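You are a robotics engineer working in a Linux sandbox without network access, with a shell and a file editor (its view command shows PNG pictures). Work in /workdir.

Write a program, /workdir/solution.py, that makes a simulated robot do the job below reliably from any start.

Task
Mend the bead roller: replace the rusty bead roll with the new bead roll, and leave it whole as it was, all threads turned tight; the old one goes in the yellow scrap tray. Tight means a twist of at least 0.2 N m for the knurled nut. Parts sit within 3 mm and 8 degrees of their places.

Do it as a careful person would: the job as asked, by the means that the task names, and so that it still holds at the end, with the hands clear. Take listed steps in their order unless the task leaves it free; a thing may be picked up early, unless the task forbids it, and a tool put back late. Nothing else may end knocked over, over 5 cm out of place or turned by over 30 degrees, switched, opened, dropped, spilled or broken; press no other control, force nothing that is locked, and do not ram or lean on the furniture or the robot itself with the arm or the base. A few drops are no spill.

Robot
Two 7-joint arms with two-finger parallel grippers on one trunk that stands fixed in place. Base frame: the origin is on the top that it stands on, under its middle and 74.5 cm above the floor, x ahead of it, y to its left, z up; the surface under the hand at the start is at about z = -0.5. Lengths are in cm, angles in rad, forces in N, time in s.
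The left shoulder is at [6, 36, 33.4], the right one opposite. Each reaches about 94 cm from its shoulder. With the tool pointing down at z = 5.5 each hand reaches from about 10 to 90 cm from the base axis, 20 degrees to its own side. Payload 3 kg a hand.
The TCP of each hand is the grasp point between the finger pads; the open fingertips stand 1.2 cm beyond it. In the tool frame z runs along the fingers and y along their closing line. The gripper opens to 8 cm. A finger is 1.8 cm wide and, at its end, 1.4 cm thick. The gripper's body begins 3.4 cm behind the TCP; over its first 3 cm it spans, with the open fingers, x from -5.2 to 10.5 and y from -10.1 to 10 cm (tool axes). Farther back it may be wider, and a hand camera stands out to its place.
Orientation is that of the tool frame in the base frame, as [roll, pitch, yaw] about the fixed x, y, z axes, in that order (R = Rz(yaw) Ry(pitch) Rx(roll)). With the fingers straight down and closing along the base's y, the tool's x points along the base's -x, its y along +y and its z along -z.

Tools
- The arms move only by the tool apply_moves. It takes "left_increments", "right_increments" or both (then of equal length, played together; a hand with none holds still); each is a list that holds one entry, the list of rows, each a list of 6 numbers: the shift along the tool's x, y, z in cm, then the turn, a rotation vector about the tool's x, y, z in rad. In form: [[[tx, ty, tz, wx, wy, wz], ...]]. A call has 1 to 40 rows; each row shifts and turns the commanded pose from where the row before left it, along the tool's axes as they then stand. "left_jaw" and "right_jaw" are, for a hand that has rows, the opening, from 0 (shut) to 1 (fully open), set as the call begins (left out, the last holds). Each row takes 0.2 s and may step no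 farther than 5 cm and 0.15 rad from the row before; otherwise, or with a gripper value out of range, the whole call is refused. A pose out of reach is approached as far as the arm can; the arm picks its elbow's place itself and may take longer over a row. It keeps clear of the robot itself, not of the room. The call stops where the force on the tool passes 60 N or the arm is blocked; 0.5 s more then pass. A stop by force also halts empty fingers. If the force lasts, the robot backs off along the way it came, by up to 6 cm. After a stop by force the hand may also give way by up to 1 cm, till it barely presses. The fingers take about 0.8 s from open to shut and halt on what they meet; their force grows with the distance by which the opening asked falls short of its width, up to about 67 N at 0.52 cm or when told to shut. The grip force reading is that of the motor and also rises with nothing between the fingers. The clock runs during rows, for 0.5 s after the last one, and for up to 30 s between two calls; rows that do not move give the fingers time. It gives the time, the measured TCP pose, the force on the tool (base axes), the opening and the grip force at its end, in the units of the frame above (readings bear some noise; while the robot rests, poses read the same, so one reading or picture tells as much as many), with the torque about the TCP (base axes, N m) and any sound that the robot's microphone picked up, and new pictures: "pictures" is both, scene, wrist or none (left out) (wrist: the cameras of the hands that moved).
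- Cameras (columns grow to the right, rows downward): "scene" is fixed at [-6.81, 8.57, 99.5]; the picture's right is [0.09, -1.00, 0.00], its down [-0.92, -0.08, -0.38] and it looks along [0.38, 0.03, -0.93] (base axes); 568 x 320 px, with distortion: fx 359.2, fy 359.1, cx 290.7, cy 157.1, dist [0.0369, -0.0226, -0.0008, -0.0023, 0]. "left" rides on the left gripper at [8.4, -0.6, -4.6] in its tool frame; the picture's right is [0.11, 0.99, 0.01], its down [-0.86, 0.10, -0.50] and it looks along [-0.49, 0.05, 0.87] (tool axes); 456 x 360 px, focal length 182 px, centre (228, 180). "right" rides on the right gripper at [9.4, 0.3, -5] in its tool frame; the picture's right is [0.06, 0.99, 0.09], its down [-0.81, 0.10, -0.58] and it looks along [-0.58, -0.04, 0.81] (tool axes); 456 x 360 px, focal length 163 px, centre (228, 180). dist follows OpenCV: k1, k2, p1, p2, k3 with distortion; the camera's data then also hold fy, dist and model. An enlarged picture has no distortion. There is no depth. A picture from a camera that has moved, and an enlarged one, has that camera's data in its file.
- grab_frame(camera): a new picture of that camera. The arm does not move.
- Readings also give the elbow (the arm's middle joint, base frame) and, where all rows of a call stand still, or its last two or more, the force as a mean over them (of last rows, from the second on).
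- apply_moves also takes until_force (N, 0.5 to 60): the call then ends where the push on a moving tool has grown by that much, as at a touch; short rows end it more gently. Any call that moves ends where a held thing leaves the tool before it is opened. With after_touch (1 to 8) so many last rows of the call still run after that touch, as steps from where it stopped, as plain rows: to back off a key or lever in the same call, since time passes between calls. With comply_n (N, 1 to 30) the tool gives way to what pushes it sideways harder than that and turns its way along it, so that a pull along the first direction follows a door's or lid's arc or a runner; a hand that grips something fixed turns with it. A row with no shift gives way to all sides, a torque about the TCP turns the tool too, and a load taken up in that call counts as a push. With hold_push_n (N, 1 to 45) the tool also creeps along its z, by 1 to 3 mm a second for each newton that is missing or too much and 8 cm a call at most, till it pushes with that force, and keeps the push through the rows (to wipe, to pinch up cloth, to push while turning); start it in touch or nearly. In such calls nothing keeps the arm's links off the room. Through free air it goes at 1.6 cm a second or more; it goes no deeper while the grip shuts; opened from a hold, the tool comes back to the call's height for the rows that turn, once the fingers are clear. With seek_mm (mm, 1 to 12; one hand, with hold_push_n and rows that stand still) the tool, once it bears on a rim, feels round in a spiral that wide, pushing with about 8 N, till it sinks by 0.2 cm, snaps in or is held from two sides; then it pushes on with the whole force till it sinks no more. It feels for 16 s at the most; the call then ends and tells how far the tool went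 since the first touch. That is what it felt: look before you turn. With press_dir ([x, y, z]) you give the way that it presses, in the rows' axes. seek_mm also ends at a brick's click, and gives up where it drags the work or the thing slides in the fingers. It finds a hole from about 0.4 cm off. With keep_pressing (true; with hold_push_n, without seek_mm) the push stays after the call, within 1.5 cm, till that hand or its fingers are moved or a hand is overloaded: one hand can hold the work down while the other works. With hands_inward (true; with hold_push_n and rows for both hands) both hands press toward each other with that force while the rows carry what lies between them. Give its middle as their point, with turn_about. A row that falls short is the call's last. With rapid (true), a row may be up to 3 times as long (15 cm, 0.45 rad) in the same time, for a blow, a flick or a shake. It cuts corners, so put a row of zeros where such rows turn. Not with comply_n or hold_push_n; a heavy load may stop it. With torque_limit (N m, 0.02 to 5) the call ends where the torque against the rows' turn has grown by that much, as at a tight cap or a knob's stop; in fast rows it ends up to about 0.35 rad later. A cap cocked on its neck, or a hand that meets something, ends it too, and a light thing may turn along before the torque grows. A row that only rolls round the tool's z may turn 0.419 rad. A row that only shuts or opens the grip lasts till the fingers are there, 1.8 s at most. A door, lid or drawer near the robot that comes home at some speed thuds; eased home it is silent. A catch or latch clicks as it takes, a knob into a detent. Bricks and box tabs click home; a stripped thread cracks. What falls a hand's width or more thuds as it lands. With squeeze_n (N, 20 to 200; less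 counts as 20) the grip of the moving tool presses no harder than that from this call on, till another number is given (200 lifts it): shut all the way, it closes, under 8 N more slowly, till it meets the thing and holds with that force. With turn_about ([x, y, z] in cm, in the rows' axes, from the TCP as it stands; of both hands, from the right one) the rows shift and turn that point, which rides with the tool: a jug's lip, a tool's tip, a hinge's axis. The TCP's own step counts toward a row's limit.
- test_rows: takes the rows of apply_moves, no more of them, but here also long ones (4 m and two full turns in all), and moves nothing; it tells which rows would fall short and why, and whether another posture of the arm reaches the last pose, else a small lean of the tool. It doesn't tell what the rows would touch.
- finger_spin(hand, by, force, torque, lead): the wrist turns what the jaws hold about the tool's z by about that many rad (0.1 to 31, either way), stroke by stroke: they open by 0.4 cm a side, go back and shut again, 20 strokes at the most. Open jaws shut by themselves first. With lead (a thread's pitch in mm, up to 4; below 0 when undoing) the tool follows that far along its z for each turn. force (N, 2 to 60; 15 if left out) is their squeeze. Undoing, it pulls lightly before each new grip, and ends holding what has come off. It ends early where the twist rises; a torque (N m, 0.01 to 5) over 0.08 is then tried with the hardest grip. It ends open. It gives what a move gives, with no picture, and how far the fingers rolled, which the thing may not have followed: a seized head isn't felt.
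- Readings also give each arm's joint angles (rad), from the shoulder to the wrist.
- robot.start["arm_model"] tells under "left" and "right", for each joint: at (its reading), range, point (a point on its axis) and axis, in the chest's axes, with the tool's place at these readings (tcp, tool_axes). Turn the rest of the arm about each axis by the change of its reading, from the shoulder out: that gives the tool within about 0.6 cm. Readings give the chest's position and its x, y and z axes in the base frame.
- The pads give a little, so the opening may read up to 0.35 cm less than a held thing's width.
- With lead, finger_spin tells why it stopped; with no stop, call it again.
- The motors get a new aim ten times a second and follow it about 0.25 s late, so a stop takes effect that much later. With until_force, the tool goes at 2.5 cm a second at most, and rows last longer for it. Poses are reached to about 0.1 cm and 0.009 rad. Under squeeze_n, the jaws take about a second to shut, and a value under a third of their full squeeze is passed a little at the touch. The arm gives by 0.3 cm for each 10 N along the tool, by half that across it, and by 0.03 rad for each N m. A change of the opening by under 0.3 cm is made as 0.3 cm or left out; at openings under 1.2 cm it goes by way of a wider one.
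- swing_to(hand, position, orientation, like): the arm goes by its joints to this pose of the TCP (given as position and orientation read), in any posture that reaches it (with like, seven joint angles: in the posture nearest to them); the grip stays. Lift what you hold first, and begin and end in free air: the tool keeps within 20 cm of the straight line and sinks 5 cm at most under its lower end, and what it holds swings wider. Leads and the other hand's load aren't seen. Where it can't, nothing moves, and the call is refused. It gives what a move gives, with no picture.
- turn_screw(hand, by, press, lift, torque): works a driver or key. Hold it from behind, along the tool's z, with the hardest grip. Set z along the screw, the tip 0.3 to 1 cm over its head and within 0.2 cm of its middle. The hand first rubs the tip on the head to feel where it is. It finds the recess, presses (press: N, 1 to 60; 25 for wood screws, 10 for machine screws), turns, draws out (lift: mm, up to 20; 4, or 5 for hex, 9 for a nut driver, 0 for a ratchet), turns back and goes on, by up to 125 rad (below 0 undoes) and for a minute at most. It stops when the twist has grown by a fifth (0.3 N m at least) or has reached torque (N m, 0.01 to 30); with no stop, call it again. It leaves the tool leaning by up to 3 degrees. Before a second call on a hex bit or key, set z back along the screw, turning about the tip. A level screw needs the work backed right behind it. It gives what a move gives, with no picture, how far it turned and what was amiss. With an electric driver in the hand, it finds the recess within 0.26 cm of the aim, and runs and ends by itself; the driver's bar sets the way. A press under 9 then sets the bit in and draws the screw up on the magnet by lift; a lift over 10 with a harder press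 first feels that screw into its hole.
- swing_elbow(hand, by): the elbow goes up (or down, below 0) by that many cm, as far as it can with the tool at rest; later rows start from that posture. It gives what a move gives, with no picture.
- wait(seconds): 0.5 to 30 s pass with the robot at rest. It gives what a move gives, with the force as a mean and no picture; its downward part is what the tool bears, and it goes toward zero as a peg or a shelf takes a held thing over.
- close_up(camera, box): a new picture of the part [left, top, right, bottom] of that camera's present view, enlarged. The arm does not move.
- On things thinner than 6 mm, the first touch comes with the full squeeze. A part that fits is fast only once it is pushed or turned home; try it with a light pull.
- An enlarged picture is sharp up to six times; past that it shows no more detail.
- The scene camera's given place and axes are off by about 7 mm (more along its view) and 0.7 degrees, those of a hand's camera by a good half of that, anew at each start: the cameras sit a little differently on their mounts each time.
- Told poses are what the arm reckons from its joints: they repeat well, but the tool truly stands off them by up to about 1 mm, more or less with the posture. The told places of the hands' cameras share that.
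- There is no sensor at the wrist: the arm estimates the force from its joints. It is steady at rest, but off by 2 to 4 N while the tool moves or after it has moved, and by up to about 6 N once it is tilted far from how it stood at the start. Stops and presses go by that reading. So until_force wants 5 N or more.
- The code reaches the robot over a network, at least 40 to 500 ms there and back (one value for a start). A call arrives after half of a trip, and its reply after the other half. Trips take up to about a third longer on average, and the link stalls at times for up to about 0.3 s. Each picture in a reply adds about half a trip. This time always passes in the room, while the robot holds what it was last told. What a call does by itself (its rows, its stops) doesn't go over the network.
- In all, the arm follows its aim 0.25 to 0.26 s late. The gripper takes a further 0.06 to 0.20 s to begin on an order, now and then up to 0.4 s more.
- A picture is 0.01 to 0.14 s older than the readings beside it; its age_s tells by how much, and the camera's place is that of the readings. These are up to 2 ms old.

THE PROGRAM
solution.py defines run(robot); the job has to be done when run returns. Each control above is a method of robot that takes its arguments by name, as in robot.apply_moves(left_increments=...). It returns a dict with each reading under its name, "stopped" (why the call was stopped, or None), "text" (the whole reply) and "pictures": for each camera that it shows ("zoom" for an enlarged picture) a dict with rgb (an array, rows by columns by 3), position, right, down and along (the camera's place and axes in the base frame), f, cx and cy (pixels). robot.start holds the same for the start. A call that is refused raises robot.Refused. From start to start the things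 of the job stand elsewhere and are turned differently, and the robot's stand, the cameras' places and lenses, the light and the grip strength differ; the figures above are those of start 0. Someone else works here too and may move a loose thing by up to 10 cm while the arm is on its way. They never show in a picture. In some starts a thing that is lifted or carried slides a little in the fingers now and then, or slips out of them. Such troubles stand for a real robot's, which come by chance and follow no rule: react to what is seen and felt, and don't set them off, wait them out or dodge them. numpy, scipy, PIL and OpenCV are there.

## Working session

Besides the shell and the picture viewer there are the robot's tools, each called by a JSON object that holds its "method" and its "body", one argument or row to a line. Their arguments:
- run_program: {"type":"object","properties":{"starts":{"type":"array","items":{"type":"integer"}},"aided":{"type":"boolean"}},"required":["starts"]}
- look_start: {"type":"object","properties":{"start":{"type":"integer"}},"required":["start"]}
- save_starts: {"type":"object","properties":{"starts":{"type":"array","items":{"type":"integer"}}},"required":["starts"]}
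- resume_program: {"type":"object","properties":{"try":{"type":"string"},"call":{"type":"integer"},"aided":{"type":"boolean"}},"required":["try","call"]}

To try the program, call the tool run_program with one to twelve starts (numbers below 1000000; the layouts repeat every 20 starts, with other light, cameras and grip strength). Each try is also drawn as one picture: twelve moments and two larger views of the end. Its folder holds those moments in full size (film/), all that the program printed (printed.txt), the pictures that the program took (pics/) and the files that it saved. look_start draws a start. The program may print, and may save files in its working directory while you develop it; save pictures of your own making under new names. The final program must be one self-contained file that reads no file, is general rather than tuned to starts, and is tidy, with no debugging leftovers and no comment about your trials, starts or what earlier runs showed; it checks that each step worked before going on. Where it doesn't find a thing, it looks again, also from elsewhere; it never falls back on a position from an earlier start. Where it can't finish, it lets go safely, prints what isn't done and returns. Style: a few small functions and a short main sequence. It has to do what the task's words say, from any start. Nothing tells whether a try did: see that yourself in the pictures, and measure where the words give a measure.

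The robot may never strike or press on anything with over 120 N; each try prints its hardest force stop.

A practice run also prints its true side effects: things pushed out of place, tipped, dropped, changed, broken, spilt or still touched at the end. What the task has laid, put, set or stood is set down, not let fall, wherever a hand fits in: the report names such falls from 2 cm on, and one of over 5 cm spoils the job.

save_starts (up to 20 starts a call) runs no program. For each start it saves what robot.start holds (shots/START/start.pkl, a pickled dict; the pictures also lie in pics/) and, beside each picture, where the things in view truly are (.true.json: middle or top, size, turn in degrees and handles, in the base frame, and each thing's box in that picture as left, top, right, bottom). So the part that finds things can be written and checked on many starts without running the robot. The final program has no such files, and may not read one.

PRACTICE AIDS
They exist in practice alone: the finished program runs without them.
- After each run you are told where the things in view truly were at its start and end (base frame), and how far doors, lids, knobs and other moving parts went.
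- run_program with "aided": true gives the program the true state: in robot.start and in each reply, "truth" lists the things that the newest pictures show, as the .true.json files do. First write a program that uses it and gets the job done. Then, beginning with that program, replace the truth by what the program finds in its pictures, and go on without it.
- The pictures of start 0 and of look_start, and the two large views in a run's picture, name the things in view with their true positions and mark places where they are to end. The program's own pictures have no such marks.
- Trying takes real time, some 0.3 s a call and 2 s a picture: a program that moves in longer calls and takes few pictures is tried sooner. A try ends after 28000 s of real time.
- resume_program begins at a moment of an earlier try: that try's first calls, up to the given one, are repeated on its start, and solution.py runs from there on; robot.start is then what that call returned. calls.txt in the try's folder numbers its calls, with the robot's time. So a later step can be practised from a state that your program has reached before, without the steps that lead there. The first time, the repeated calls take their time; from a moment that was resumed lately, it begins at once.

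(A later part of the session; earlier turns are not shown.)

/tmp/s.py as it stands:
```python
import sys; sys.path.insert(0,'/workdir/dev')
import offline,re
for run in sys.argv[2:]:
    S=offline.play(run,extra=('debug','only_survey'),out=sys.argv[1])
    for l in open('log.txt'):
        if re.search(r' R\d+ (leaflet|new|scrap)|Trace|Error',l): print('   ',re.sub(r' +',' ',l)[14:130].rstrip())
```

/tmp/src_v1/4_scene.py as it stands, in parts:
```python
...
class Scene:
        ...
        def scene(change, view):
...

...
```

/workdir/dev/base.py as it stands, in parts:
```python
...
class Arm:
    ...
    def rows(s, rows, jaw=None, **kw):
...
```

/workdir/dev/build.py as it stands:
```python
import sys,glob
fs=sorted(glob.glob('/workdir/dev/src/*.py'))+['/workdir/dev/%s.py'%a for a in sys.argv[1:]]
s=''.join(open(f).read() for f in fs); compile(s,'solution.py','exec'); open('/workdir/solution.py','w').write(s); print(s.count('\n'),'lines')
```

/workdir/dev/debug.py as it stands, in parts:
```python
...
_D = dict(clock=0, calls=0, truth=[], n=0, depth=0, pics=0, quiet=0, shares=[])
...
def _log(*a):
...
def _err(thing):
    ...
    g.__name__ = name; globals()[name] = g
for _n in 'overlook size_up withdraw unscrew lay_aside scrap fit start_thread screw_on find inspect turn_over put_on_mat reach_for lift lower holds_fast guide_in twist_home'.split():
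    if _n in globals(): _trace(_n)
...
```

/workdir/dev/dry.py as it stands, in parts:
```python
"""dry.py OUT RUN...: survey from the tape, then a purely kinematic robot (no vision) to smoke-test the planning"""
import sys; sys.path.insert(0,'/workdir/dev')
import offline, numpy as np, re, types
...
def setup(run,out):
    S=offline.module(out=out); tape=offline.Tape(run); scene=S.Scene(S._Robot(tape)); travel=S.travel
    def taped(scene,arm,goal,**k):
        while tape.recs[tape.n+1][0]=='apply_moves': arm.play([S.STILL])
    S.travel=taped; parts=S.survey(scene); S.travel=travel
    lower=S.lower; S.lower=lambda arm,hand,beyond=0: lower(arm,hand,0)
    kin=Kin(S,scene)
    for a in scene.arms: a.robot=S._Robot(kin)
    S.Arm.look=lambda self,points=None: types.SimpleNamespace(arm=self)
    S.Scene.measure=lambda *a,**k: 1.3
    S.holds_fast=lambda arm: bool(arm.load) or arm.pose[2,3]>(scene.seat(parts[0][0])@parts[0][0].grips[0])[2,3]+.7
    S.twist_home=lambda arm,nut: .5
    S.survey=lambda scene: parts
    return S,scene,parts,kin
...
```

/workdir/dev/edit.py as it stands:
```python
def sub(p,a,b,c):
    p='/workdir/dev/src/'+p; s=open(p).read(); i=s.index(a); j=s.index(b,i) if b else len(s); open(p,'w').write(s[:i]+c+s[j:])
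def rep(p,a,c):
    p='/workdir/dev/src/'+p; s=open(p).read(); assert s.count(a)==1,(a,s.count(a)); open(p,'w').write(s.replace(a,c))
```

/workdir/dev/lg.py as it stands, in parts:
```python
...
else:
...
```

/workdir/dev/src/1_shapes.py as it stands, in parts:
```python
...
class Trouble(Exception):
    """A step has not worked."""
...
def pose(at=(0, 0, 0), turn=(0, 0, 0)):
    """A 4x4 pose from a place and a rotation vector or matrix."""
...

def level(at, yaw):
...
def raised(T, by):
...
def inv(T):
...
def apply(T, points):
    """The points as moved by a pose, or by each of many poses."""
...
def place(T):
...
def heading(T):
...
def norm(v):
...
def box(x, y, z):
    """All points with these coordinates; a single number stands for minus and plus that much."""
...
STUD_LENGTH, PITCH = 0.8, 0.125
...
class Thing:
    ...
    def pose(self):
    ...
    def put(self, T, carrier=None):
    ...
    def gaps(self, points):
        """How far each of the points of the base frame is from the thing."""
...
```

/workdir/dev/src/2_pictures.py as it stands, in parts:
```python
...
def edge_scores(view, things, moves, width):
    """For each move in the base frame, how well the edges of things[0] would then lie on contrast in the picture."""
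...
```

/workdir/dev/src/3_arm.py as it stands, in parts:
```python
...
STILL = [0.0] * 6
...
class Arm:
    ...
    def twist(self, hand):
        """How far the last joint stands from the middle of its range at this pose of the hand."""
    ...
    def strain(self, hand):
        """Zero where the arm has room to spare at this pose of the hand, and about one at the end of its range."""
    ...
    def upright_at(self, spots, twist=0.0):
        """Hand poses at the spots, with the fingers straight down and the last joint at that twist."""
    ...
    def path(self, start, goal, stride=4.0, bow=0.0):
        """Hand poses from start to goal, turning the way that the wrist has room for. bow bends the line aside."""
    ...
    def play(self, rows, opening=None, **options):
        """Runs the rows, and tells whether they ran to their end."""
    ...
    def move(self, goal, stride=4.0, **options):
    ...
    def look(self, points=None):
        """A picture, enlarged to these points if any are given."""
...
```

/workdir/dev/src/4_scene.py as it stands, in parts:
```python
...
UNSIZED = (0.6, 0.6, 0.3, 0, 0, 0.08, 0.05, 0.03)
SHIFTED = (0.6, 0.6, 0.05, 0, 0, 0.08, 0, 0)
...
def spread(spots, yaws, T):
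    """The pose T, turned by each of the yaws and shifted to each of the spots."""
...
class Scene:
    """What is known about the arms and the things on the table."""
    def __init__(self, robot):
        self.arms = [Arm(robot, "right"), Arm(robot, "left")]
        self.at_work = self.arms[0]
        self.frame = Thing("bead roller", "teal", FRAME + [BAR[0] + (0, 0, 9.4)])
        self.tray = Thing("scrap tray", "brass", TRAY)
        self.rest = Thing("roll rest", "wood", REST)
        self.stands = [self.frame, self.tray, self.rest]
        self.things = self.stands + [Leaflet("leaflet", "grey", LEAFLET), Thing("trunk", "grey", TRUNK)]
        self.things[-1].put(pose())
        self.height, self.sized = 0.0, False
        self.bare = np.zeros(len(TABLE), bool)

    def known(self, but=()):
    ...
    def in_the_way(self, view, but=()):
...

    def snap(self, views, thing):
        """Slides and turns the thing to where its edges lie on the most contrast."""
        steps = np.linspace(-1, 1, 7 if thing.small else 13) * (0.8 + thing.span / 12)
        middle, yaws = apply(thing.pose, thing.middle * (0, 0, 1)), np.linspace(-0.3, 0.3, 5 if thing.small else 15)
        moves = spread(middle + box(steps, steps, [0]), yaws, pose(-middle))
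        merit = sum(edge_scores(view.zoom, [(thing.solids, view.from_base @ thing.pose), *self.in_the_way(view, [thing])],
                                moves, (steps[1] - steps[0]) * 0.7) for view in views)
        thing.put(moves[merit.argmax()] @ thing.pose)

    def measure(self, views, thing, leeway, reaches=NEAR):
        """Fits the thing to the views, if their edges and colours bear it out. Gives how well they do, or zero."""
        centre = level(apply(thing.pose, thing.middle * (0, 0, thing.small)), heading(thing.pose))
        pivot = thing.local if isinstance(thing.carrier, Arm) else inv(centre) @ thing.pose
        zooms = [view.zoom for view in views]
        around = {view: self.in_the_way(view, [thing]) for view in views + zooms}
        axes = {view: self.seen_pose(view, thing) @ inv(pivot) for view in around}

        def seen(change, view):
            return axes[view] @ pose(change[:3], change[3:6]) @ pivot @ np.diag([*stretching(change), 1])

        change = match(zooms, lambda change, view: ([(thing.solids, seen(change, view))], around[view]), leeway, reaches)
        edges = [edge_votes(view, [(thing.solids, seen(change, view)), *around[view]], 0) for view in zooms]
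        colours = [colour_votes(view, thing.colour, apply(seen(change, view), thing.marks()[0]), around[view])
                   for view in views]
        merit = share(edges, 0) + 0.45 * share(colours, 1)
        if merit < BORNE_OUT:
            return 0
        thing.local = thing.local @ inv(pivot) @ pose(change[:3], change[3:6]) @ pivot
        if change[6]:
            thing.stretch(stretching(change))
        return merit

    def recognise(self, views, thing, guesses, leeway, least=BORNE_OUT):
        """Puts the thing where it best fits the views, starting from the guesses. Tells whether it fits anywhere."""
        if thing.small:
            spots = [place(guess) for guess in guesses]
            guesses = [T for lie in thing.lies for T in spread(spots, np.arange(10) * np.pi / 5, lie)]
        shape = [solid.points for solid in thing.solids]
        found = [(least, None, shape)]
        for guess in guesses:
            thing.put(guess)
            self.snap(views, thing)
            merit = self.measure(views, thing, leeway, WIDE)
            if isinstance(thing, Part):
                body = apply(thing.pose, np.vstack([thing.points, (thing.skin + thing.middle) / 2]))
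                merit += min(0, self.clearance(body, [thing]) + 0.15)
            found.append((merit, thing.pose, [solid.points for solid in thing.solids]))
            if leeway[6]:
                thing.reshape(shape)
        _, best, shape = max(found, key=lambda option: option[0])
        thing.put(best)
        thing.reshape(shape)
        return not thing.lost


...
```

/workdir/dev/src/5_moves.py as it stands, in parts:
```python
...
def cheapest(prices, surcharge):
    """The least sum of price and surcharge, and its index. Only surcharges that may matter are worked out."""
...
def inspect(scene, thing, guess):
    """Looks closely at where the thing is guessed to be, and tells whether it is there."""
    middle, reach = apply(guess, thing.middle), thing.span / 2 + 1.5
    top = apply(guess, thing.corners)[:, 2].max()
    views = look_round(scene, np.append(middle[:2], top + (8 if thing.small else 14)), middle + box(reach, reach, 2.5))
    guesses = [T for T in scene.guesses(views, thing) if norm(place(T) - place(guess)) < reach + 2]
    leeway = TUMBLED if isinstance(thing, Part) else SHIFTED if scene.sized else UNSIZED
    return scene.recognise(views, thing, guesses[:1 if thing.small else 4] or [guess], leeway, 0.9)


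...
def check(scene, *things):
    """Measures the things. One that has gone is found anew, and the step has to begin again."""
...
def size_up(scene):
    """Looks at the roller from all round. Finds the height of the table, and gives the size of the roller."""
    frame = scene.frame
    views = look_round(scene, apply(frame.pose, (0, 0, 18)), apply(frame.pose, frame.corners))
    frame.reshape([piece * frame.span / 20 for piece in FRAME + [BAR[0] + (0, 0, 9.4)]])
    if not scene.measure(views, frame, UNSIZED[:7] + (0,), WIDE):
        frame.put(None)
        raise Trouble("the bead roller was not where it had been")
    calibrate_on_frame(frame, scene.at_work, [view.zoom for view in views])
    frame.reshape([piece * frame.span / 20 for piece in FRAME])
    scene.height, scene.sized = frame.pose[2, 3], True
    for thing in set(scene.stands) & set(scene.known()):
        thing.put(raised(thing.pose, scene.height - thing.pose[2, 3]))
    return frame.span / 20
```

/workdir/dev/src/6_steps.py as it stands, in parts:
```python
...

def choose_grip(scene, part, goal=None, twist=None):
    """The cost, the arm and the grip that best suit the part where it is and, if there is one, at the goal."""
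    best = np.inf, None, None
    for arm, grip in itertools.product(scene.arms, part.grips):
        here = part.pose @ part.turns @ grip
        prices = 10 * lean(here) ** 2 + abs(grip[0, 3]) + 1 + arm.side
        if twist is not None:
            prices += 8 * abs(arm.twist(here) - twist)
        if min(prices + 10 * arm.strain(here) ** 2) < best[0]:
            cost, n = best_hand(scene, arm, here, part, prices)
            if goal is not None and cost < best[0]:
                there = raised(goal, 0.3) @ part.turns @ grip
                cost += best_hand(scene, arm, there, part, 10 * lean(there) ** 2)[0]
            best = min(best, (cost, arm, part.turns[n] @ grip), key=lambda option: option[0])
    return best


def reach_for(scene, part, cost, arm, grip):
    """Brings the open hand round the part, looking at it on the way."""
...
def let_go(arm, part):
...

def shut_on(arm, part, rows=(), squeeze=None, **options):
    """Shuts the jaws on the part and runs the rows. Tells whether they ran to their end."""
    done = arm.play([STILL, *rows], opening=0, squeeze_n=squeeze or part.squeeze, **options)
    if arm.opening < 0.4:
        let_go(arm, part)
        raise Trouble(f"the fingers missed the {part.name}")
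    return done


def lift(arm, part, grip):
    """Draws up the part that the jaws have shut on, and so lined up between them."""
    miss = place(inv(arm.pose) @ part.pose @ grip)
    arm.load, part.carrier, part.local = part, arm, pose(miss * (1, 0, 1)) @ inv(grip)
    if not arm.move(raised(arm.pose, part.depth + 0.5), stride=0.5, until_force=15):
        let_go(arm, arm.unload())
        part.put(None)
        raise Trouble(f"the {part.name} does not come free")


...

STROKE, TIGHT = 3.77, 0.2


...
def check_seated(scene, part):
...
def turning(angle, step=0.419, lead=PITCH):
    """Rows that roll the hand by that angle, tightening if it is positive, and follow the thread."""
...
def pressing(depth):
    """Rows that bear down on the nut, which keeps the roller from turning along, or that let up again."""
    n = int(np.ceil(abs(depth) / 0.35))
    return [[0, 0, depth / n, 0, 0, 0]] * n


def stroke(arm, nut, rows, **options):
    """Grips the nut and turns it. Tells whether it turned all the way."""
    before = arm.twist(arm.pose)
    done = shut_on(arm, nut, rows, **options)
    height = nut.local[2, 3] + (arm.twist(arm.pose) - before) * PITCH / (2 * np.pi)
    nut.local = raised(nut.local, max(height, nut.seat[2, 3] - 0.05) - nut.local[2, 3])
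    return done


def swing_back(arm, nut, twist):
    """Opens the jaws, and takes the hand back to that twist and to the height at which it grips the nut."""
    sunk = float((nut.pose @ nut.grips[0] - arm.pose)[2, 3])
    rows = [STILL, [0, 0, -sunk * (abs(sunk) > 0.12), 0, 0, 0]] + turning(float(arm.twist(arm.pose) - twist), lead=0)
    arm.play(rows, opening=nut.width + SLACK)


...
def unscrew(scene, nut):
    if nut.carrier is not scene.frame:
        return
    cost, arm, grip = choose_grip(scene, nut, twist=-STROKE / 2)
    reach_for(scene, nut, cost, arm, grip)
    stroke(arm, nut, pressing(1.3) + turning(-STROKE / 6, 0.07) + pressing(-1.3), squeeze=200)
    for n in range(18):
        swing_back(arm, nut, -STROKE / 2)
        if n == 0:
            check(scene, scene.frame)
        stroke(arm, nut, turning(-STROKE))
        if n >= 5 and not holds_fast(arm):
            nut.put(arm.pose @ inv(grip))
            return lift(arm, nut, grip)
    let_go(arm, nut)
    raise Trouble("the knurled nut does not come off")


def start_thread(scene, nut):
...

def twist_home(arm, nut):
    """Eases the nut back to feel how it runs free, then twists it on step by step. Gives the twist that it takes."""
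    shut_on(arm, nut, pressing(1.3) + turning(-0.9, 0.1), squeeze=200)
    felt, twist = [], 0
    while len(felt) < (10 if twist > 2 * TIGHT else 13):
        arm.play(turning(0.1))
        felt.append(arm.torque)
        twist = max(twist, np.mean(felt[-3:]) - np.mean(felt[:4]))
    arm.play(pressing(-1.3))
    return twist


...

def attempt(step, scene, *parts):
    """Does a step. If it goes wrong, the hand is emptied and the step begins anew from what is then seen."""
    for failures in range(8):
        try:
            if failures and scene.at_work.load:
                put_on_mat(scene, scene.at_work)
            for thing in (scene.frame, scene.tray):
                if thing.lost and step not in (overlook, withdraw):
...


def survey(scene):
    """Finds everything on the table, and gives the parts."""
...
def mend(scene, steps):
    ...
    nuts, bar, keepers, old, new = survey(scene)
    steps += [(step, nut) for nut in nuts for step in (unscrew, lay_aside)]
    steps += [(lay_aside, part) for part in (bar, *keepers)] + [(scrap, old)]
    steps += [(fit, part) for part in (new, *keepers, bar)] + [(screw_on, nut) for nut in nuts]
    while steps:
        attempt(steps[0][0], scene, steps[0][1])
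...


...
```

```bash
cd /workdir
python3 - <<'E'
import sys; sys.path.insert(0,'/workdir/dev')
from edit import *
sub('4_scene.py','    def snap(','    def measure(','''    def snap(self, views, things, pivot, steps, yaws):
        """Slides and turns the first thing, which carries the others, to where their edges lie on the most contrast."""
        moves, merit = spread(pivot + box(steps, steps, [0]), yaws, pose(-pivot)), 0
        for view, thing in itertools.product(views, things):
            seen = [(thing.solids, view.from_base @ thing.pose), *self.in_the_way(view, [thing])]
            merit += edge_scores(view.zoom, seen, moves, (steps[1] - steps[0]) * 0.7)
        things[0].put(moves[merit.argmax()] @ things[0].pose)

''')
rep('4_scene.py','''        found = [(least, None, shape)]
        for guess in guesses:
            thing.put(guess)
            self.snap(views, thing)
''','''        steps = np.linspace(-1, 1, 7 if thing.small else 13) * (0.8 + thing.span / 12)
        yaws = np.linspace(-0.3, 0.3, 5 if thing.small else 15)
        found = [(least, None, shape)]
        for guess in guesses:
            thing.put(guess)
            self.snap(views, [thing], apply(guess, thing.middle * (0, 0, 1)), steps, yaws)
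''')
rep('4_scene.py','self.height, self.sized = 0.0, False','self.height, self.home = 0.0, None')
rep('5_moves.py','SHIFTED if scene.sized else UNSIZED','UNSIZED if scene.home is None else SHIFTED')
rep('5_moves.py','scene.height, scene.sized = frame.pose[2, 3], True','scene.height, scene.home = frame.pose[2, 3], frame.pose')
rep('6_steps.py','def choose_grip(scene, part, goal=None, twist=None):','def choose_grip(scene, part, goal=None, twist=None, grips=None):')
rep('6_steps.py','itertools.product(scene.arms, part.grips)','itertools.product(scene.arms, grips or part.grips)')
sub('6_steps.py','def stroke(','def swing_back(','''def stroke(arm, nut, rows, **options):
    """Grips the nut and turns it, and keeps count of its height."""
    before = arm.twist(arm.pose)
    shut_on(arm, nut, rows, **options)
    nut.local = raised(nut.local, (arm.twist(arm.pose) - before) * PITCH / (2 * np.pi))


''')
sub('6_steps.py','def shut_on(','def lift(','''def shut_on(arm, part, rows=(), squeeze=None, **options):
    """Shuts the jaws on the part and runs the rows."""
    arm.play([STILL, *rows], opening=0, squeeze_n=squeeze or part.squeeze, **options)
    if arm.opening < 0.4:
        let_go(arm, part)
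        raise Trouble(f"the fingers missed the {part.name}")


''')
sub('6_steps.py','def twist_home(','def attempt(','''def twist_home(scene, arm, nut, felt):
    """One stroke in small steps. Tells whether the nut gets tight: it resists, or the pressed roller turns along."""
    stood, roller = scene.frame.pose, [thing for thing in scene.known() if thing.colour == scene.frame.colour]
    shut_on(arm, nut, [STILL] * 2 + pressing(FIRMLY), squeeze=200)
    for row in turning(STROKE, 0.2):
        arm.play([row])
        felt.append(arm.torque)
        scene.snap([arm.look()], roller, place(nut.pose), np.linspace(-0.3, 0.3, 5), np.linspace(-0.25, 0.1, 36))
        turns_along = heading(inv(stood) @ scene.frame.pose) < -0.05
        resists = felt[-1] - np.percentile(felt, 25) > 2 * TIGHT
        if turns_along or resists:
            break
    arm.play(([] if turns_along else turning(0.12, 0.04) + [STILL]) + pressing(-FIRMLY))
    return turns_along or resists


def screw_on(scene, nut):
    """Runs the nut nearly down with a light grip, and tightens it with a hard one."""
    if nut.carrier is not scene.frame:
        start_thread(scene, nut)
    cost, arm, grip = choose_grip(scene, nut, twist=STROKE / 2)
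    reach_for(scene, nut, cost, arm, grip)
    for _ in range(14):
        angle = min(STROKE, ((nut.local - nut.seat)[2, 3] - 0.16) * 2 * np.pi / PITCH)
        if angle > 0.5:
            stroke(arm, nut, turning(float(angle)), squeeze=20, torque_limit=0.3)
            swing_back(arm, nut, STROKE / 2)
    felt = []
    for _ in range(4):
        if twist_home(scene, arm, nut, felt):
            let_go(arm, nut)
            return check_seated(scene, nut)
        swing_back(arm, nut, STROKE / 2)
    let_go(arm, nut)
    raise Trouble("the knurled nut does not get tight")


def slide_roller(scene, bar, goal):
    """Slides the roller by its bar to the goal, unless it stands about there."""
    def astray():
        return norm(apply(goal, frame.corners) - apply(frame.pose, frame.corners)).max()

    frame = scene.frame
    if astray() < 1.5:
        return
    grips = [pose((x, 0, 0)) @ grip for x in (0, -3, 3) for grip in bar.grips]
    cost, arm, grip = choose_grip(scene, bar, grips=grips)
    reach_for(scene, bar, cost, arm, grip)
    shut_on(arm, bar, squeeze=200)
    frame.put(frame.pose, arm)
    arm.move(goal @ inv(frame.local), stride=0.3, until_force=30)
    frame.put(level((*frame.pose[:2, 3], scene.height), heading(frame.pose)))
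    let_go(arm, bar)
    check(scene, frame)
    if astray() > 1.5:
        raise Trouble("the bead roller has not slid all the way")


def bring_within_reach(scene, bar):
    """If a nut is too near the foot of an arm to be turned, slides the roller a little way over the bare mat."""
    frame, steps = scene.frame, np.arange(-10, 11, 2)
    shifts = box(steps, steps, [0])
    goals = scene.home @ spread(shifts, [0], pose())
    prices = norm(shifts * (1, 1.5, 0)) + 12 * shifts.any(axis=1)
    for spots in apply(goals, box(0.4 * frame.span, [0], [11])).swapaxes(0, 1):
        prices += 10 * np.min([arm.strain(arm.upright_at(spots)) for arm in scene.arms], axis=0) ** 2
    others = [thing for thing in scene.known([frame]) if thing.carrier is not frame]
    _, best = cheapest(prices, lambda n: sum(
        10 * max(0, 4 - thing.gaps(apply(goals[n], frame.skin)).min()) for thing in others) * shifts[n].any())
    slide_roller(scene, bar, goals[best])


def put_back(scene, bar):
    slide_roller(scene, bar, scene.home)


''')
rep('6_steps.py','STROKE, TIGHT = 3.77, 0.2\n','STROKE, TIGHT, FIRMLY = 3.77, 0.2, 1.3\n')
rep('6_steps.py','pressing(1.3) + turning(-STROKE / 6, 0.07) + pressing(-1.3)','pressing(FIRMLY) + turning(-STROKE / 6, 0.07) + pressing(-FIRMLY)')
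rep('6_steps.py','    return [[0, 0, depth / n, 0, 0, 0]] * n','    return [STILL] * 2 + [[0, 0, depth / 4, 0, 0, 0]] * 4')
rep('6_steps.py','    n = int(np.ceil(abs(depth) / 0.35))\n','')
rep('6_steps.py','[STILL] * 2 + pressing(FIRMLY), squeeze','pressing(FIRMLY), squeeze')
rep('6_steps.py','turning(0.12, 0.04) + [STILL])','turning(0.12, 0.04))')
rep('6_steps.py','    steps += [(step, nut) for nut','    steps += [(bring_within_reach, bar)] + [(step, nut) for nut')
rep('6_steps.py','[(screw_on, nut) for nut in nuts]\n','[(screw_on, nut) for nut in nuts] + [(put_back, bar)]\n')
s=open('dev/debug.py').read().replace("twist_home'","twist_home slide_roller'"); open('dev/debug.py','w').write(s)
s=open('dev/dry.py').read().replace("lambda arm,nut: .5","lambda *a: True"); open('dev/dry.py','w').write(s)
E
grep -n "sized\|shut_on" dev/src/*.py | grep -v "def sized\|\*sized"; python3 dev/dry.py off 030_start31 030_start35 021_start25 023_start7 021_start22 2>&1 | cut -c1-420; grep -c slide_roller runs/off/log.txt
```

```text
dev/src/6_steps.py:58:def shut_on(arm, part, rows=(), squeeze=None, **options):
dev/src/6_steps.py:78:    shut_on(arm, part)
dev/src/6_steps.py:241:    shut_on(arm, nut, rows, **options)
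dev/src/6_steps.py:295:    shut_on(arm, nut, pressing(FIRMLY), squeeze=200)
dev/src/6_steps.py:340:    shut_on(arm, bar, squeeze=200)
030_start31 5.8r 1.3r 2.0r 0.1r 0.1r 0.1r 3.0r 6.1l 4.3l 0.1r 0.1r 0.1r 0.0r 2.1r 0.0r 1.8r 0.1r | knu[39  6] knu[39 15] bri[ 48 -27] kee[39 -3] kee[39 24] new[42 57] | clear (1.5, 0.0, 193) strain (5.47, 0.25, 130)
030_start35 1.8r 1.1r 0.1r 0.1r 0.1r 2.8r 5.0l 4.1l 1.4r 0.1r 0.1r 0.0r 2.0r 0.0r 1.9r | knu[27 18] knu[30 -6] bri[ 54 -36] kee[24  9] kee[18  0] new[51 39] | clear (1.55, 0.0, 90) strain (3.99, 0.12, 123)
021_start25 11.4r 1.6r 0.0r 0.3r 0.0r 1.6r 8.9r 0.1r 0.0r 0.0r 10.0r 10.5r 0.0r 2.2r | knu[33 24] knu[39  6] bri[ 57 -27] kee[36 15] kee[42 18] | clear (1.58, 0.0, 90) strain (3.0, 1.0, 42)
023_start7 2.3r 12.1r 0.0r 0.0r 1.8r 3.6r 7.5l 5.0l 0.6r 0.9r 0.0r 0.1r 1.5r 11.2r 11.4r | knu[15  6] knu[15  0] bri[ 45 -24] kee[30  0] kee[33 30] new[42 51] | clear (1.33, 0.0, 62) strain (3.02, 1.05, 62)
021_start22 1.6r 0.3r 0.1r 0.0r 0.1r 4.4l 11.5l 3.8l 1.8r 0.1r 0.1r 0.1r 0.8r 0.1r 1.2r | knu[36 -9] knu[33 12] bri[ 51 -33] kee[36 -3] kee[30 21] new[36 51] | clear (1.38, 0.0, 186) strain (3.02, 0.57, 109)
2
```

```bash
cd /workdir && cat > dev/torque.py <<'E'
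_th = twist_home
def twist_home(scene, arm, nut, felt):
    r = _th(scene, arm, nut, felt)
    if r: print(len(felt), np.round(np.array(felt[-4:]) - np.percentile(felt, 25), 2), end=' ')
    _log('felt', felt); return r
_snap = Scene.snap
def _s(self, views, things, *a):
    _snap(self, views, things, *a)
    if len(things) > 1: _log('snap %.1f' % np.degrees(heading(things[0].pose)), _err(things[0]))
Scene.snap = _s
def mend(scene, steps):
    nuts, bar = survey(scene)[:2]
    attempt(bring_within_reach, scene, bar)
    for nut in nuts:
        attempt(screw_on, scene, nut)
        t = _D['truth']
        n = min((x for x in t if x['name'] == 'knurled nut'), key=lambda x: norm(x['centre'] - place(nut.pose)))
        f = [x for x in t if x['name'] == 'bead roller frame'][0]
        print((n['yaw'] - f['yaw'] + 180) % 360 - 180, f['yaw'])
    attempt(put_back, scene, bar)
def withdraw(scene): pass
E
python3 dev/build.py debug torque
```

```text
1532 lines
```

{"method": "run_program", "body": {
  "starts": [26,31,35,36],
  "aided": true
}}

```text
start 26: the program ran to its end; ended at 126 s after 73 calls; force stops 0; side effects: none; picture: runs/031_start26/film.png
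truly, at the start (base frame, cm): bead roller frame middle [35.9, 1.4, 4.8], turned -97.0 degrees; new bead roll middle [35.0, 27.9, 2.4], turned 17.0 degrees; bridge bar middle [35.9, 1.4, 9.0], turned -97.0 degrees; bearing keeper middle [36.5, 6.2, 7.4], turned -97.0 degrees; knurled nut middle [36.9, 9.1, 10.0], turned -97.0 degrees; knurled nut middle [34.9, -6.2, 10.0], turned -97.0 degrees; rusty bead roll middle [35.9, 1.4, 5.6], turned -97.0 degrees; bead roller leaflet middle [57.6, 1.4, 12.7], turned -95.0 degrees; scrap tray middle [32.1, -24.5, 1.0], turned -106.0 degrees; roll rest middle [35.5, 26.8, 1.2], turned -118.0 degrees
truly, at the end (base frame, cm): bead roller frame middle [35.9, 1.4, 4.8], turned -98.0 degrees; new bead roll middle [35.0, 27.9, 2.4], turned 17.0 degrees; bridge bar middle [35.9, 1.4, 9.0], turned -98.0 degrees; bearing keeper middle [36.5, 6.2, 7.4], turned -98.0 degrees; bearing keeper middle [35.2, -3.3, 7.4], turned -98.0 degrees; knurled nut middle [36.9, 9.1, 10.0], turned -118.0 degrees; knurled nut middle [34.8, -6.2, 10.0], turned -121.0 degrees; rusty bead roll middle [35.8, 1.5, 5.5], turned -98.0 degrees; bead roller leaflet middle [57.6, 1.4, 12.7], turned -95.0 degrees; roll rest middle [35.5, 26.8, 1.2], turned -118.0 degrees; scrap tray middle [32.1, -24.5, 1.0], turned -106.0 degrees; orange t-shirt middle [29.2, 71.3, 3.6], its own corners (two of the hem, then the upper outer ends) [[18.3, 72.4, 0.2], [31.1, 72.3, -0.4], [18.6, 61.9, 0.6], [22.2, 78.8, -0.4]], the middle of its top edge [40.8, 68.1, 0.0], 13% lying open; shop rag middle [64.3, 76.6, 16.6], its own corners [[60.1, 83.7, 15.7], [67.1, 84.1, 15.8], [76.3, 73.9, 18.3], [59.0, 65.0, 15.9]], 53% lying open
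4 [ 0.01  0.14  0.36 -0.04] -22.0 -109.0
4 [ 0.11  0.16  0.19 -0.32] -20.0 -122.0
The bead roller is mended.
clock 125 calls 73 pics 39 real 161 cpu 16

start 31: the program ran to its end; ended at 161 s after 127 calls; force stops 0; side effects: none; picture: runs/031_start31/film.png
truly, at the start (base frame, cm): bead roller frame middle [19.0, 18.1, 4.9], turned -96.0 degrees; new bead roll middle [27.3, 42.0, 2.5], turned -164.0 degrees; bridge bar middle [19.0, 18.1, 9.0], turned -96.0 degrees; bearing keeper middle [19.5, 22.9, 7.4], turned -96.0 degrees; bearing keeper middle [18.5, 13.4, 7.4], turned -96.0 degrees; knurled nut middle [19.8, 25.7, 10.0], turned -96.0 degrees; knurled nut middle [18.2, 10.5, 10.2], turned -82.0 degrees; rusty bead roll middle [19.0, 18.1, 5.6], turned -96.0 degrees; yellow scrap tray top [27.2, -17.2, 0.0], turned -97.0 degrees; bead roller leaflet middle [58.0, 9.8, 12.9], turned -93.0 degrees; roll rest middle [29.0, 41.6, 1.3], turned -129.0 degrees; shop rag middle [56.0, 89.0, 16.7], its own corners [[51.1, 95.7, 15.8], [58.1, 96.7, 15.9], [68.1, 87.4, 18.5], [51.7, 76.9, 16.1]], 53% lying open
truly, at the end (base frame, cm): bead roller frame middle [19.0, 18.0, 4.9], turned -96.0 degrees; new bead roll middle [27.3, 42.0, 2.5], turned -164.0 degrees; bridge bar middle [19.1, 18.0, 9.0], turned -96.0 degrees; bearing keeper middle [19.5, 22.8, 7.4], turned -96.0 degrees; bearing keeper middle [18.5, 13.4, 7.4], turned -96.0 degrees; knurled nut middle [19.9, 25.6, 10.0], turned -115.0 degrees; knurled nut middle [18.2, 10.5, 10.0], turned -115.0 degrees; rusty bead roll middle [19.0, 18.1, 5.6], turned -96.0 degrees; yellow scrap tray top [27.2, -17.2, 0.0], turned -97.0 degrees; roll rest middle [29.0, 41.6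, 1.3], turned -129.0 degrees; scrap tray middle [27.2, -17.2, 1.2], turned -97.0 degrees; bead roller leaflet middle [58.0, 9.8, 12.9], turned -93.0 degrees; shop rag middle [56.0, 89.0, 16.7], its own corners [[51.1, 95.7, 15.8], [58.1, 96.7, 15.9], [68.1, 87.4, 18.5], [51.7, 76.9, 16.1]], 53% lying open; orange t-shirt middle [21.5, 80.4, 3.7], its own corners (two of the hem, then the upper outer ends) [[10.5, 80.6, 0.4], [23.2, 81.6, -0.3], [11.8, 70.2, 0.7], [13.8, 87.3, -0.3]], the middle of its top edge [33.3, 78.3, 0.1], 13% lying open
24 [0.24 0.39 0.3  0.14] -18.0 -109.0
3 [ 0.06  0.21 -0.06] -18.0 -118.0
The bead roller is mended.
clock 160 calls 127 pics 61 real 256 cpu 16

start 35: the program ran to its end; ended at 119 s after 106 calls; force stops 0; side effects: none; picture: runs/031_start35/film.png
truly, at the start (base frame, cm): bead roller frame middle [38.8, 10.3, 4.9], turned -108.0 degrees; new bead roll middle [31.8, 37.9, 2.4], turned 140.0 degrees; bridge bar middle [38.8, 10.3, 9.2], turned -108.0 degrees; bearing keeper middle [40.3, 15.1, 7.5], turned -108.0 degrees; bearing keeper middle [37.3, 5.5, 7.5], turned -108.0 degrees; knurled nut middle [41.2, 17.9, 10.4], turned -74.0 degrees; knurled nut middle [36.4, 2.7, 10.3], turned -108.0 degrees; rusty bead roll middle [38.8, 10.3, 5.7], turned -108.0 degrees; bead roller leaflet middle [59.7, 2.8, 12.6], turned -90.0 degrees; roll rest middle [33.2, 37.0, 1.2], turned -90.0 degrees
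truly, at the end (base frame, cm): bead roller frame middle [38.8, 10.4, 4.9], turned -108.0 degrees; new bead roll middle [31.8, 37.9, 2.4], turned 140.0 degrees; bridge bar middle [38.8, 10.4, 9.2], turned -108.0 degrees; bearing keeper middle [40.4, 15.1, 7.5], turned -108.0 degrees; bearing keeper middle [37.3, 5.7, 7.5], turned -108.0 degrees; knurled nut middle [41.3, 18.0, 10.3], turned -128.0 degrees; knurled nut middle [36.3, 2.8, 10.3], turned -131.0 degrees; rusty bead roll middle [38.8, 10.4, 5.6], turned -108.0 degrees; bead roller leaflet middle [59.7, 2.8, 12.6], turned -90.0 degrees; scrap tray middle [36.8, -21.9, 0.9], turned -122.0 degrees; shop rag middle [53.6, 84.3, 16.4], its own corners [[48.3, 90.7, 15.6], [55.2, 92.2, 15.7], [65.9, 83.6, 18.2], [50.2, 72.1, 15.8]], 53% lying open; roll rest middle [33.2, 37.0, 1.2], turned -90.0 degrees; orange t-shirt middle [19.8, 73.4, 3.5], its own corners (two of the hem, then the upper outer ends) [[8.9, 72.8, 0.1], [21.5, 74.7, -0.5], [10.8, 62.5, 0.4], [11.7, 79.7, -0.5]], the middle of its top edge [31.8, 72.2, -0.1], 13% lying open
23 [ 0.11 -0.01  0.25  0.47] -19.0 -108.0
3 [-0.15  0.15  0.47] -23.0 -108.0
The bead roller is mended.
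clock 118 calls 106 pics 54 real 208 cpu 15

start 36: the program ran to its end; ended at 209 s after 179 calls; force stops 0; side effects: none; picture: runs/031_start36/film.png
truly, at the start (base frame, cm): bead roller frame middle [21.6, 15.5, 4.5], turned -5.0 degrees; new bead roll middle [25.3, 33.3, 2.1], turned -179.0 degrees; bridge bar middle [21.6, 15.5, 8.6], turned -5.0 degrees; knurled nut middle [14.0, 16.1, 9.9], turned 72.0 degrees; knurled nut middle [29.1, 14.8, 9.8], turned -145.0 degrees; rusty bead roll middle [21.6, 15.5, 5.2], turned -5.0 degrees; yellow scrap tray top [23.0, -18.1, -0.4], turned -82.0 degrees; bead roller leaflet middle [50.7, 3.1, 12.5], turned -98.0 degrees; shop rag middle [54.8, 85.1, 16.3], its own corners [[50.4, 92.1, 15.5], [57.4, 92.6, 15.6], [66.9, 82.8, 18.1], [49.8, 73.4, 15.7]], 53% lying open; roll rest middle [26.1, 35.3, 1.0], turned -90.0 degrees
truly, at the end (base frame, cm): bead roller frame middle [21.6, 15.4, 4.5], turned -5.0 degrees; new bead roll middle [25.3, 33.3, 2.1], turned -179.0 degrees; bridge bar middle [21.6, 15.4, 8.6], turned -5.0 degrees; bearing keeper middle [16.8, 15.8, 7.0], turned -5.0 degrees; bearing keeper middle [26.3, 15.0, 7.0], turned -5.0 degrees; knurled nut middle [14.0, 16.1, 9.6], turned -25.0 degrees; rusty bead roll middle [21.6, 15.5, 5.2], turned -5.0 degrees; roll rest middle [26.1, 35.3, 1.0], turned -90.0 degrees; scrap tray middle [23.0, -18.1, 0.7], turned -82.0 degrees; shop rag middle [54.8, 85.1, 16.3], its own corners [[50.4, 92.1, 15.5], [57.4, 92.6, 15.6], [66.9, 82.8, 18.1], [49.8, 73.4, 15.7]], 53% lying open; bead roller leaflet middle [50.7, 3.1, 12.5], turned -98.0 degrees; orange t-shirt middle [19.9, 78.8, 3.4], its own corners (two of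 the hem, then the upper outer ends) [[9.0, 79.6, 0.0], [21.7, 79.9, -0.6], [9.5, 69.1, 0.3], [12.6, 86.1, -0.6]], the middle of its top edge [31.6, 75.9, -0.2], 13% lying open
28 [-0.01  0.26  0.34  0.51] -17.0 -5.0
29 [0.12 0.12 0.18 0.44] -20.0 -5.0
The bead roller is mended.
clock 208 calls 179 pics 85 real 401 cpu 22
```

```bash
cd /workdir && for s in 26 31 35 36; do echo == $s; grep -h "snap\|felt" runs/031_start$s/log.txt | awk '{ if ($3=="felt") {$1="";$2=""; print "\n  " $0} else printf "%s/%s ", $4, $(NF-2)}'; done; python3 dev/lg.py 031_start31 27 40 | grep -v " m0" | cut -c1-150
```

```text
== 26
-96.9/0 -96.9/0 -99.2/-0 -108.4/-0 
    felt [0.37, 0.5, 0.72, 0.32]
-108.7/0 -108.7/0 -111.0/1 -121.3/-0 
    felt [0.42, 0.47, 0.5, -0.01]
== 31
-95.8/0 -95.8/0 -95.8/0 -95.8/0 -95.8/0 -95.8/0 -95.8/0 -95.2/1 -95.8/0 -95.8/0 -95.8/0 -95.8/0 -95.8/0 -95.8/0 -95.8/0 -96.3/-0 -95.8/0 -95.8/0 -95.8/0 
    felt [-0.03, 0.09, 0.05, 0.14, 0.05, 0.05, 0.11, 0.01, 0.02, 0.2, 0.11, 0.05, 0.02, 0.05, 0.04, 0.0, 0.04, 0.15, 0.2]
-96.3/-0 -96.3/-0 -96.3/-0 -98.1/1 -108.4/-0 
    felt [-0.03, 0.09, 0.05, 0.14, 0.05, 0.05, 0.11, 0.01, 0.02, 0.2, 0.11, 0.05, 0.02, 0.05, 0.04, 0.0, 0.04, 0.15, 0.2, 0.15, 0.28, 0.43, 0.34, 0.18]
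-109.2/-0 -109.7/0 -117.8/0 
    felt [0.33, 0.48, 0.2]
== 35
72.4/0 72.4/0 72.4/0 72.4/0 72.4/0 72.4/0 72.4/0 72.4/0 72.4/0 72.4/0 72.9/1 72.4/0 72.4/0 71.8/-0 71.8/-0 71.8/-0 71.8/-0 71.8/-0 71.8/-0 
    felt [0.04, -0.03, 0.14, 0.07, 0.07, 0.03, 0.1, 0.07, 0.0, 0.07, -0.07, 0.12, -0.06, 0.02, 0.04, -0.03, 0.08, -0.02, 0.02]
71.8/-0 71.8/-0 71.8/-0 71.8/-0 
    felt [0.04, -0.03, 0.14, 0.07, 0.07, 0.03, 0.1, 0.07, 0.0, 0.07, -0.07, 0.12, -0.06, 0.02, 0.04, -0.03, 0.08, -0.02, 0.02, 0.1, -0.02, 0.24, 0.46]
72.0/0 72.0/0 72.0/0 
    felt [0.04, 0.34, 0.66]
== 36
-4.5/1 -4.5/1 -4.5/1 -4.5/1 -4.5/1 -4.5/1 -4.5/1 -5.1/-0 -4.5/1 -4.5/1 -4.5/1 -4.5/1 -4.5/1 -4.5/1 -5.1/-0 -4.5/1 -4.5/1 -4.5/1 -5.1/-0 
    felt [0.11, 0.11, 0.15, 0.09, 0.11, 0.1, 0.19, 0.11, 0.01, 0.0, 0.18, 0.12, 0.12, 0.12, 0.29, 0.06, 0.01, 0.01, 0.09]
-4.5/1 -4.5/1 -4.5/1 -4.5/1 -4.5/1 -4.5/1 -4.5/1 -5.1/-0 -5.1/-0 
    felt [0.11, 0.11, 0.15, 0.09, 0.11, 0.1, 0.19, 0.11, 0.01, 0.0, 0.18, 0.12, 0.12, 0.12, 0.29, 0.06, 0.01, 0.01, 0.09, 0.18, 0.09, 0.14, 0.03, 0.15, 0.08, 0.35, 0.43, 0.6]
-5.4/-0 -4.8/0 -4.8/0 -5.4/-0 -4.8/0 -4.8/0 -4.8/0 -4.8/0 -4.8/0 -4.8/0 -4.8/0 -4.8/0 -4.8/0 -4.8/0 -4.8/0 -4.8/0 -4.8/0 -5.4/-0 -4.8/0 
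    felt [-0.01, 0.05, 0.07, 0.14, 0.16, 0.04, 0.08, -0.03, 0.04, 0.06, -0.02, 0.19, 0.16, 0.18, 0.37, 0.09, 0.08, 0.24, 0.23]
-4.8/0 -4.8/0 -5.4/-0 -4.8/0 -5.4/-0 -4.8/0 -4.8/0 -4.8/0 -5.4/-0 -4.8/0 
    felt [-0.01, 0.05, 0.07, 0.14, 0.16, 0.04, 0.08, -0.03, 0.04, 0.06, -0.02, 0.19, 0.16, 0.18, 0.37, 0.09, 0.08, 0.24, 0.23, 0.11, 0.1, -0.05, 0.22, 0.15, -0.02, 0.17, 0.17, 0.23, 0.49]
 48.0 27 . r 18 {jaw: 0.51} [18.69 15.1 16.97] F [-0.2 -1.2 0.] Mz -0.07 w 4.03 
 50.6 29 . r 4 {uf: 9} [18.62 15.05 13.06] F [0. -0.3 0.1] Mz 0.16 w 4.03 
 53.3 31 . r 8 {uf: 9} [18.77 15.17 9.93] F [1.1 -0.6 0.7] Mz 0.12 w 4.03 
 54.4 32 . r 1 {sq: 200, jaw: 0.0} [18.77 15.17 9.94] F [1. -1.4 3.8] Mz 0.03 w 2.82 
 61.0 33 . r 30 {uf: 30} [26.35 10.36 9.97] F [-3.1 -1. 1.8] Mz 0.16 w 2.82 
 62.5 34 . r 3 {jaw: 0.51} [26.32 10.3 13.88] F [-0.3 -2.1 -0.4] Mz 0.0 w 4.02 
 62.5 35 > screw_on knurled nut
 62.5 35 grip 2.1 right [25.79 5.77 10.83] in part [0. 0. 1.55] lean 0.00 twist 1.64 strain 0.00 clear 0.32 0.0s
 62.5 35 > reach_for knurled nut right
 66.8 36 . r 16 {jaw: 0.49} [25.76 5.78 17.89] F [0.3 -1. 0.8] Mz -0.03 w 4.02 
 69.6 39 . r 4 {uf: 9} [25.74 5.72 13.99] F [-0.2 -0.9 2.4] Mz 0.16 w 4.02 
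```

```bash
cd /workdir
python3 - <<'E'
import sys; sys.path.insert(0,'/workdir/dev')
from edit import *
rep('6_steps.py','resists = felt[-1] - np.percentile(felt, 25) > 2 * TIGHT','resists = np.mean(felt[-2:]) - np.percentile(felt, 25) > 1.65 * TIGHT')
rep('6_steps.py','turning(0.12, 0.04))','turning(0.1, 0.04))')
E
cp -r dev/src dev/src_v2; python3 dev/build.py debug
```

```text
1511 lines
```

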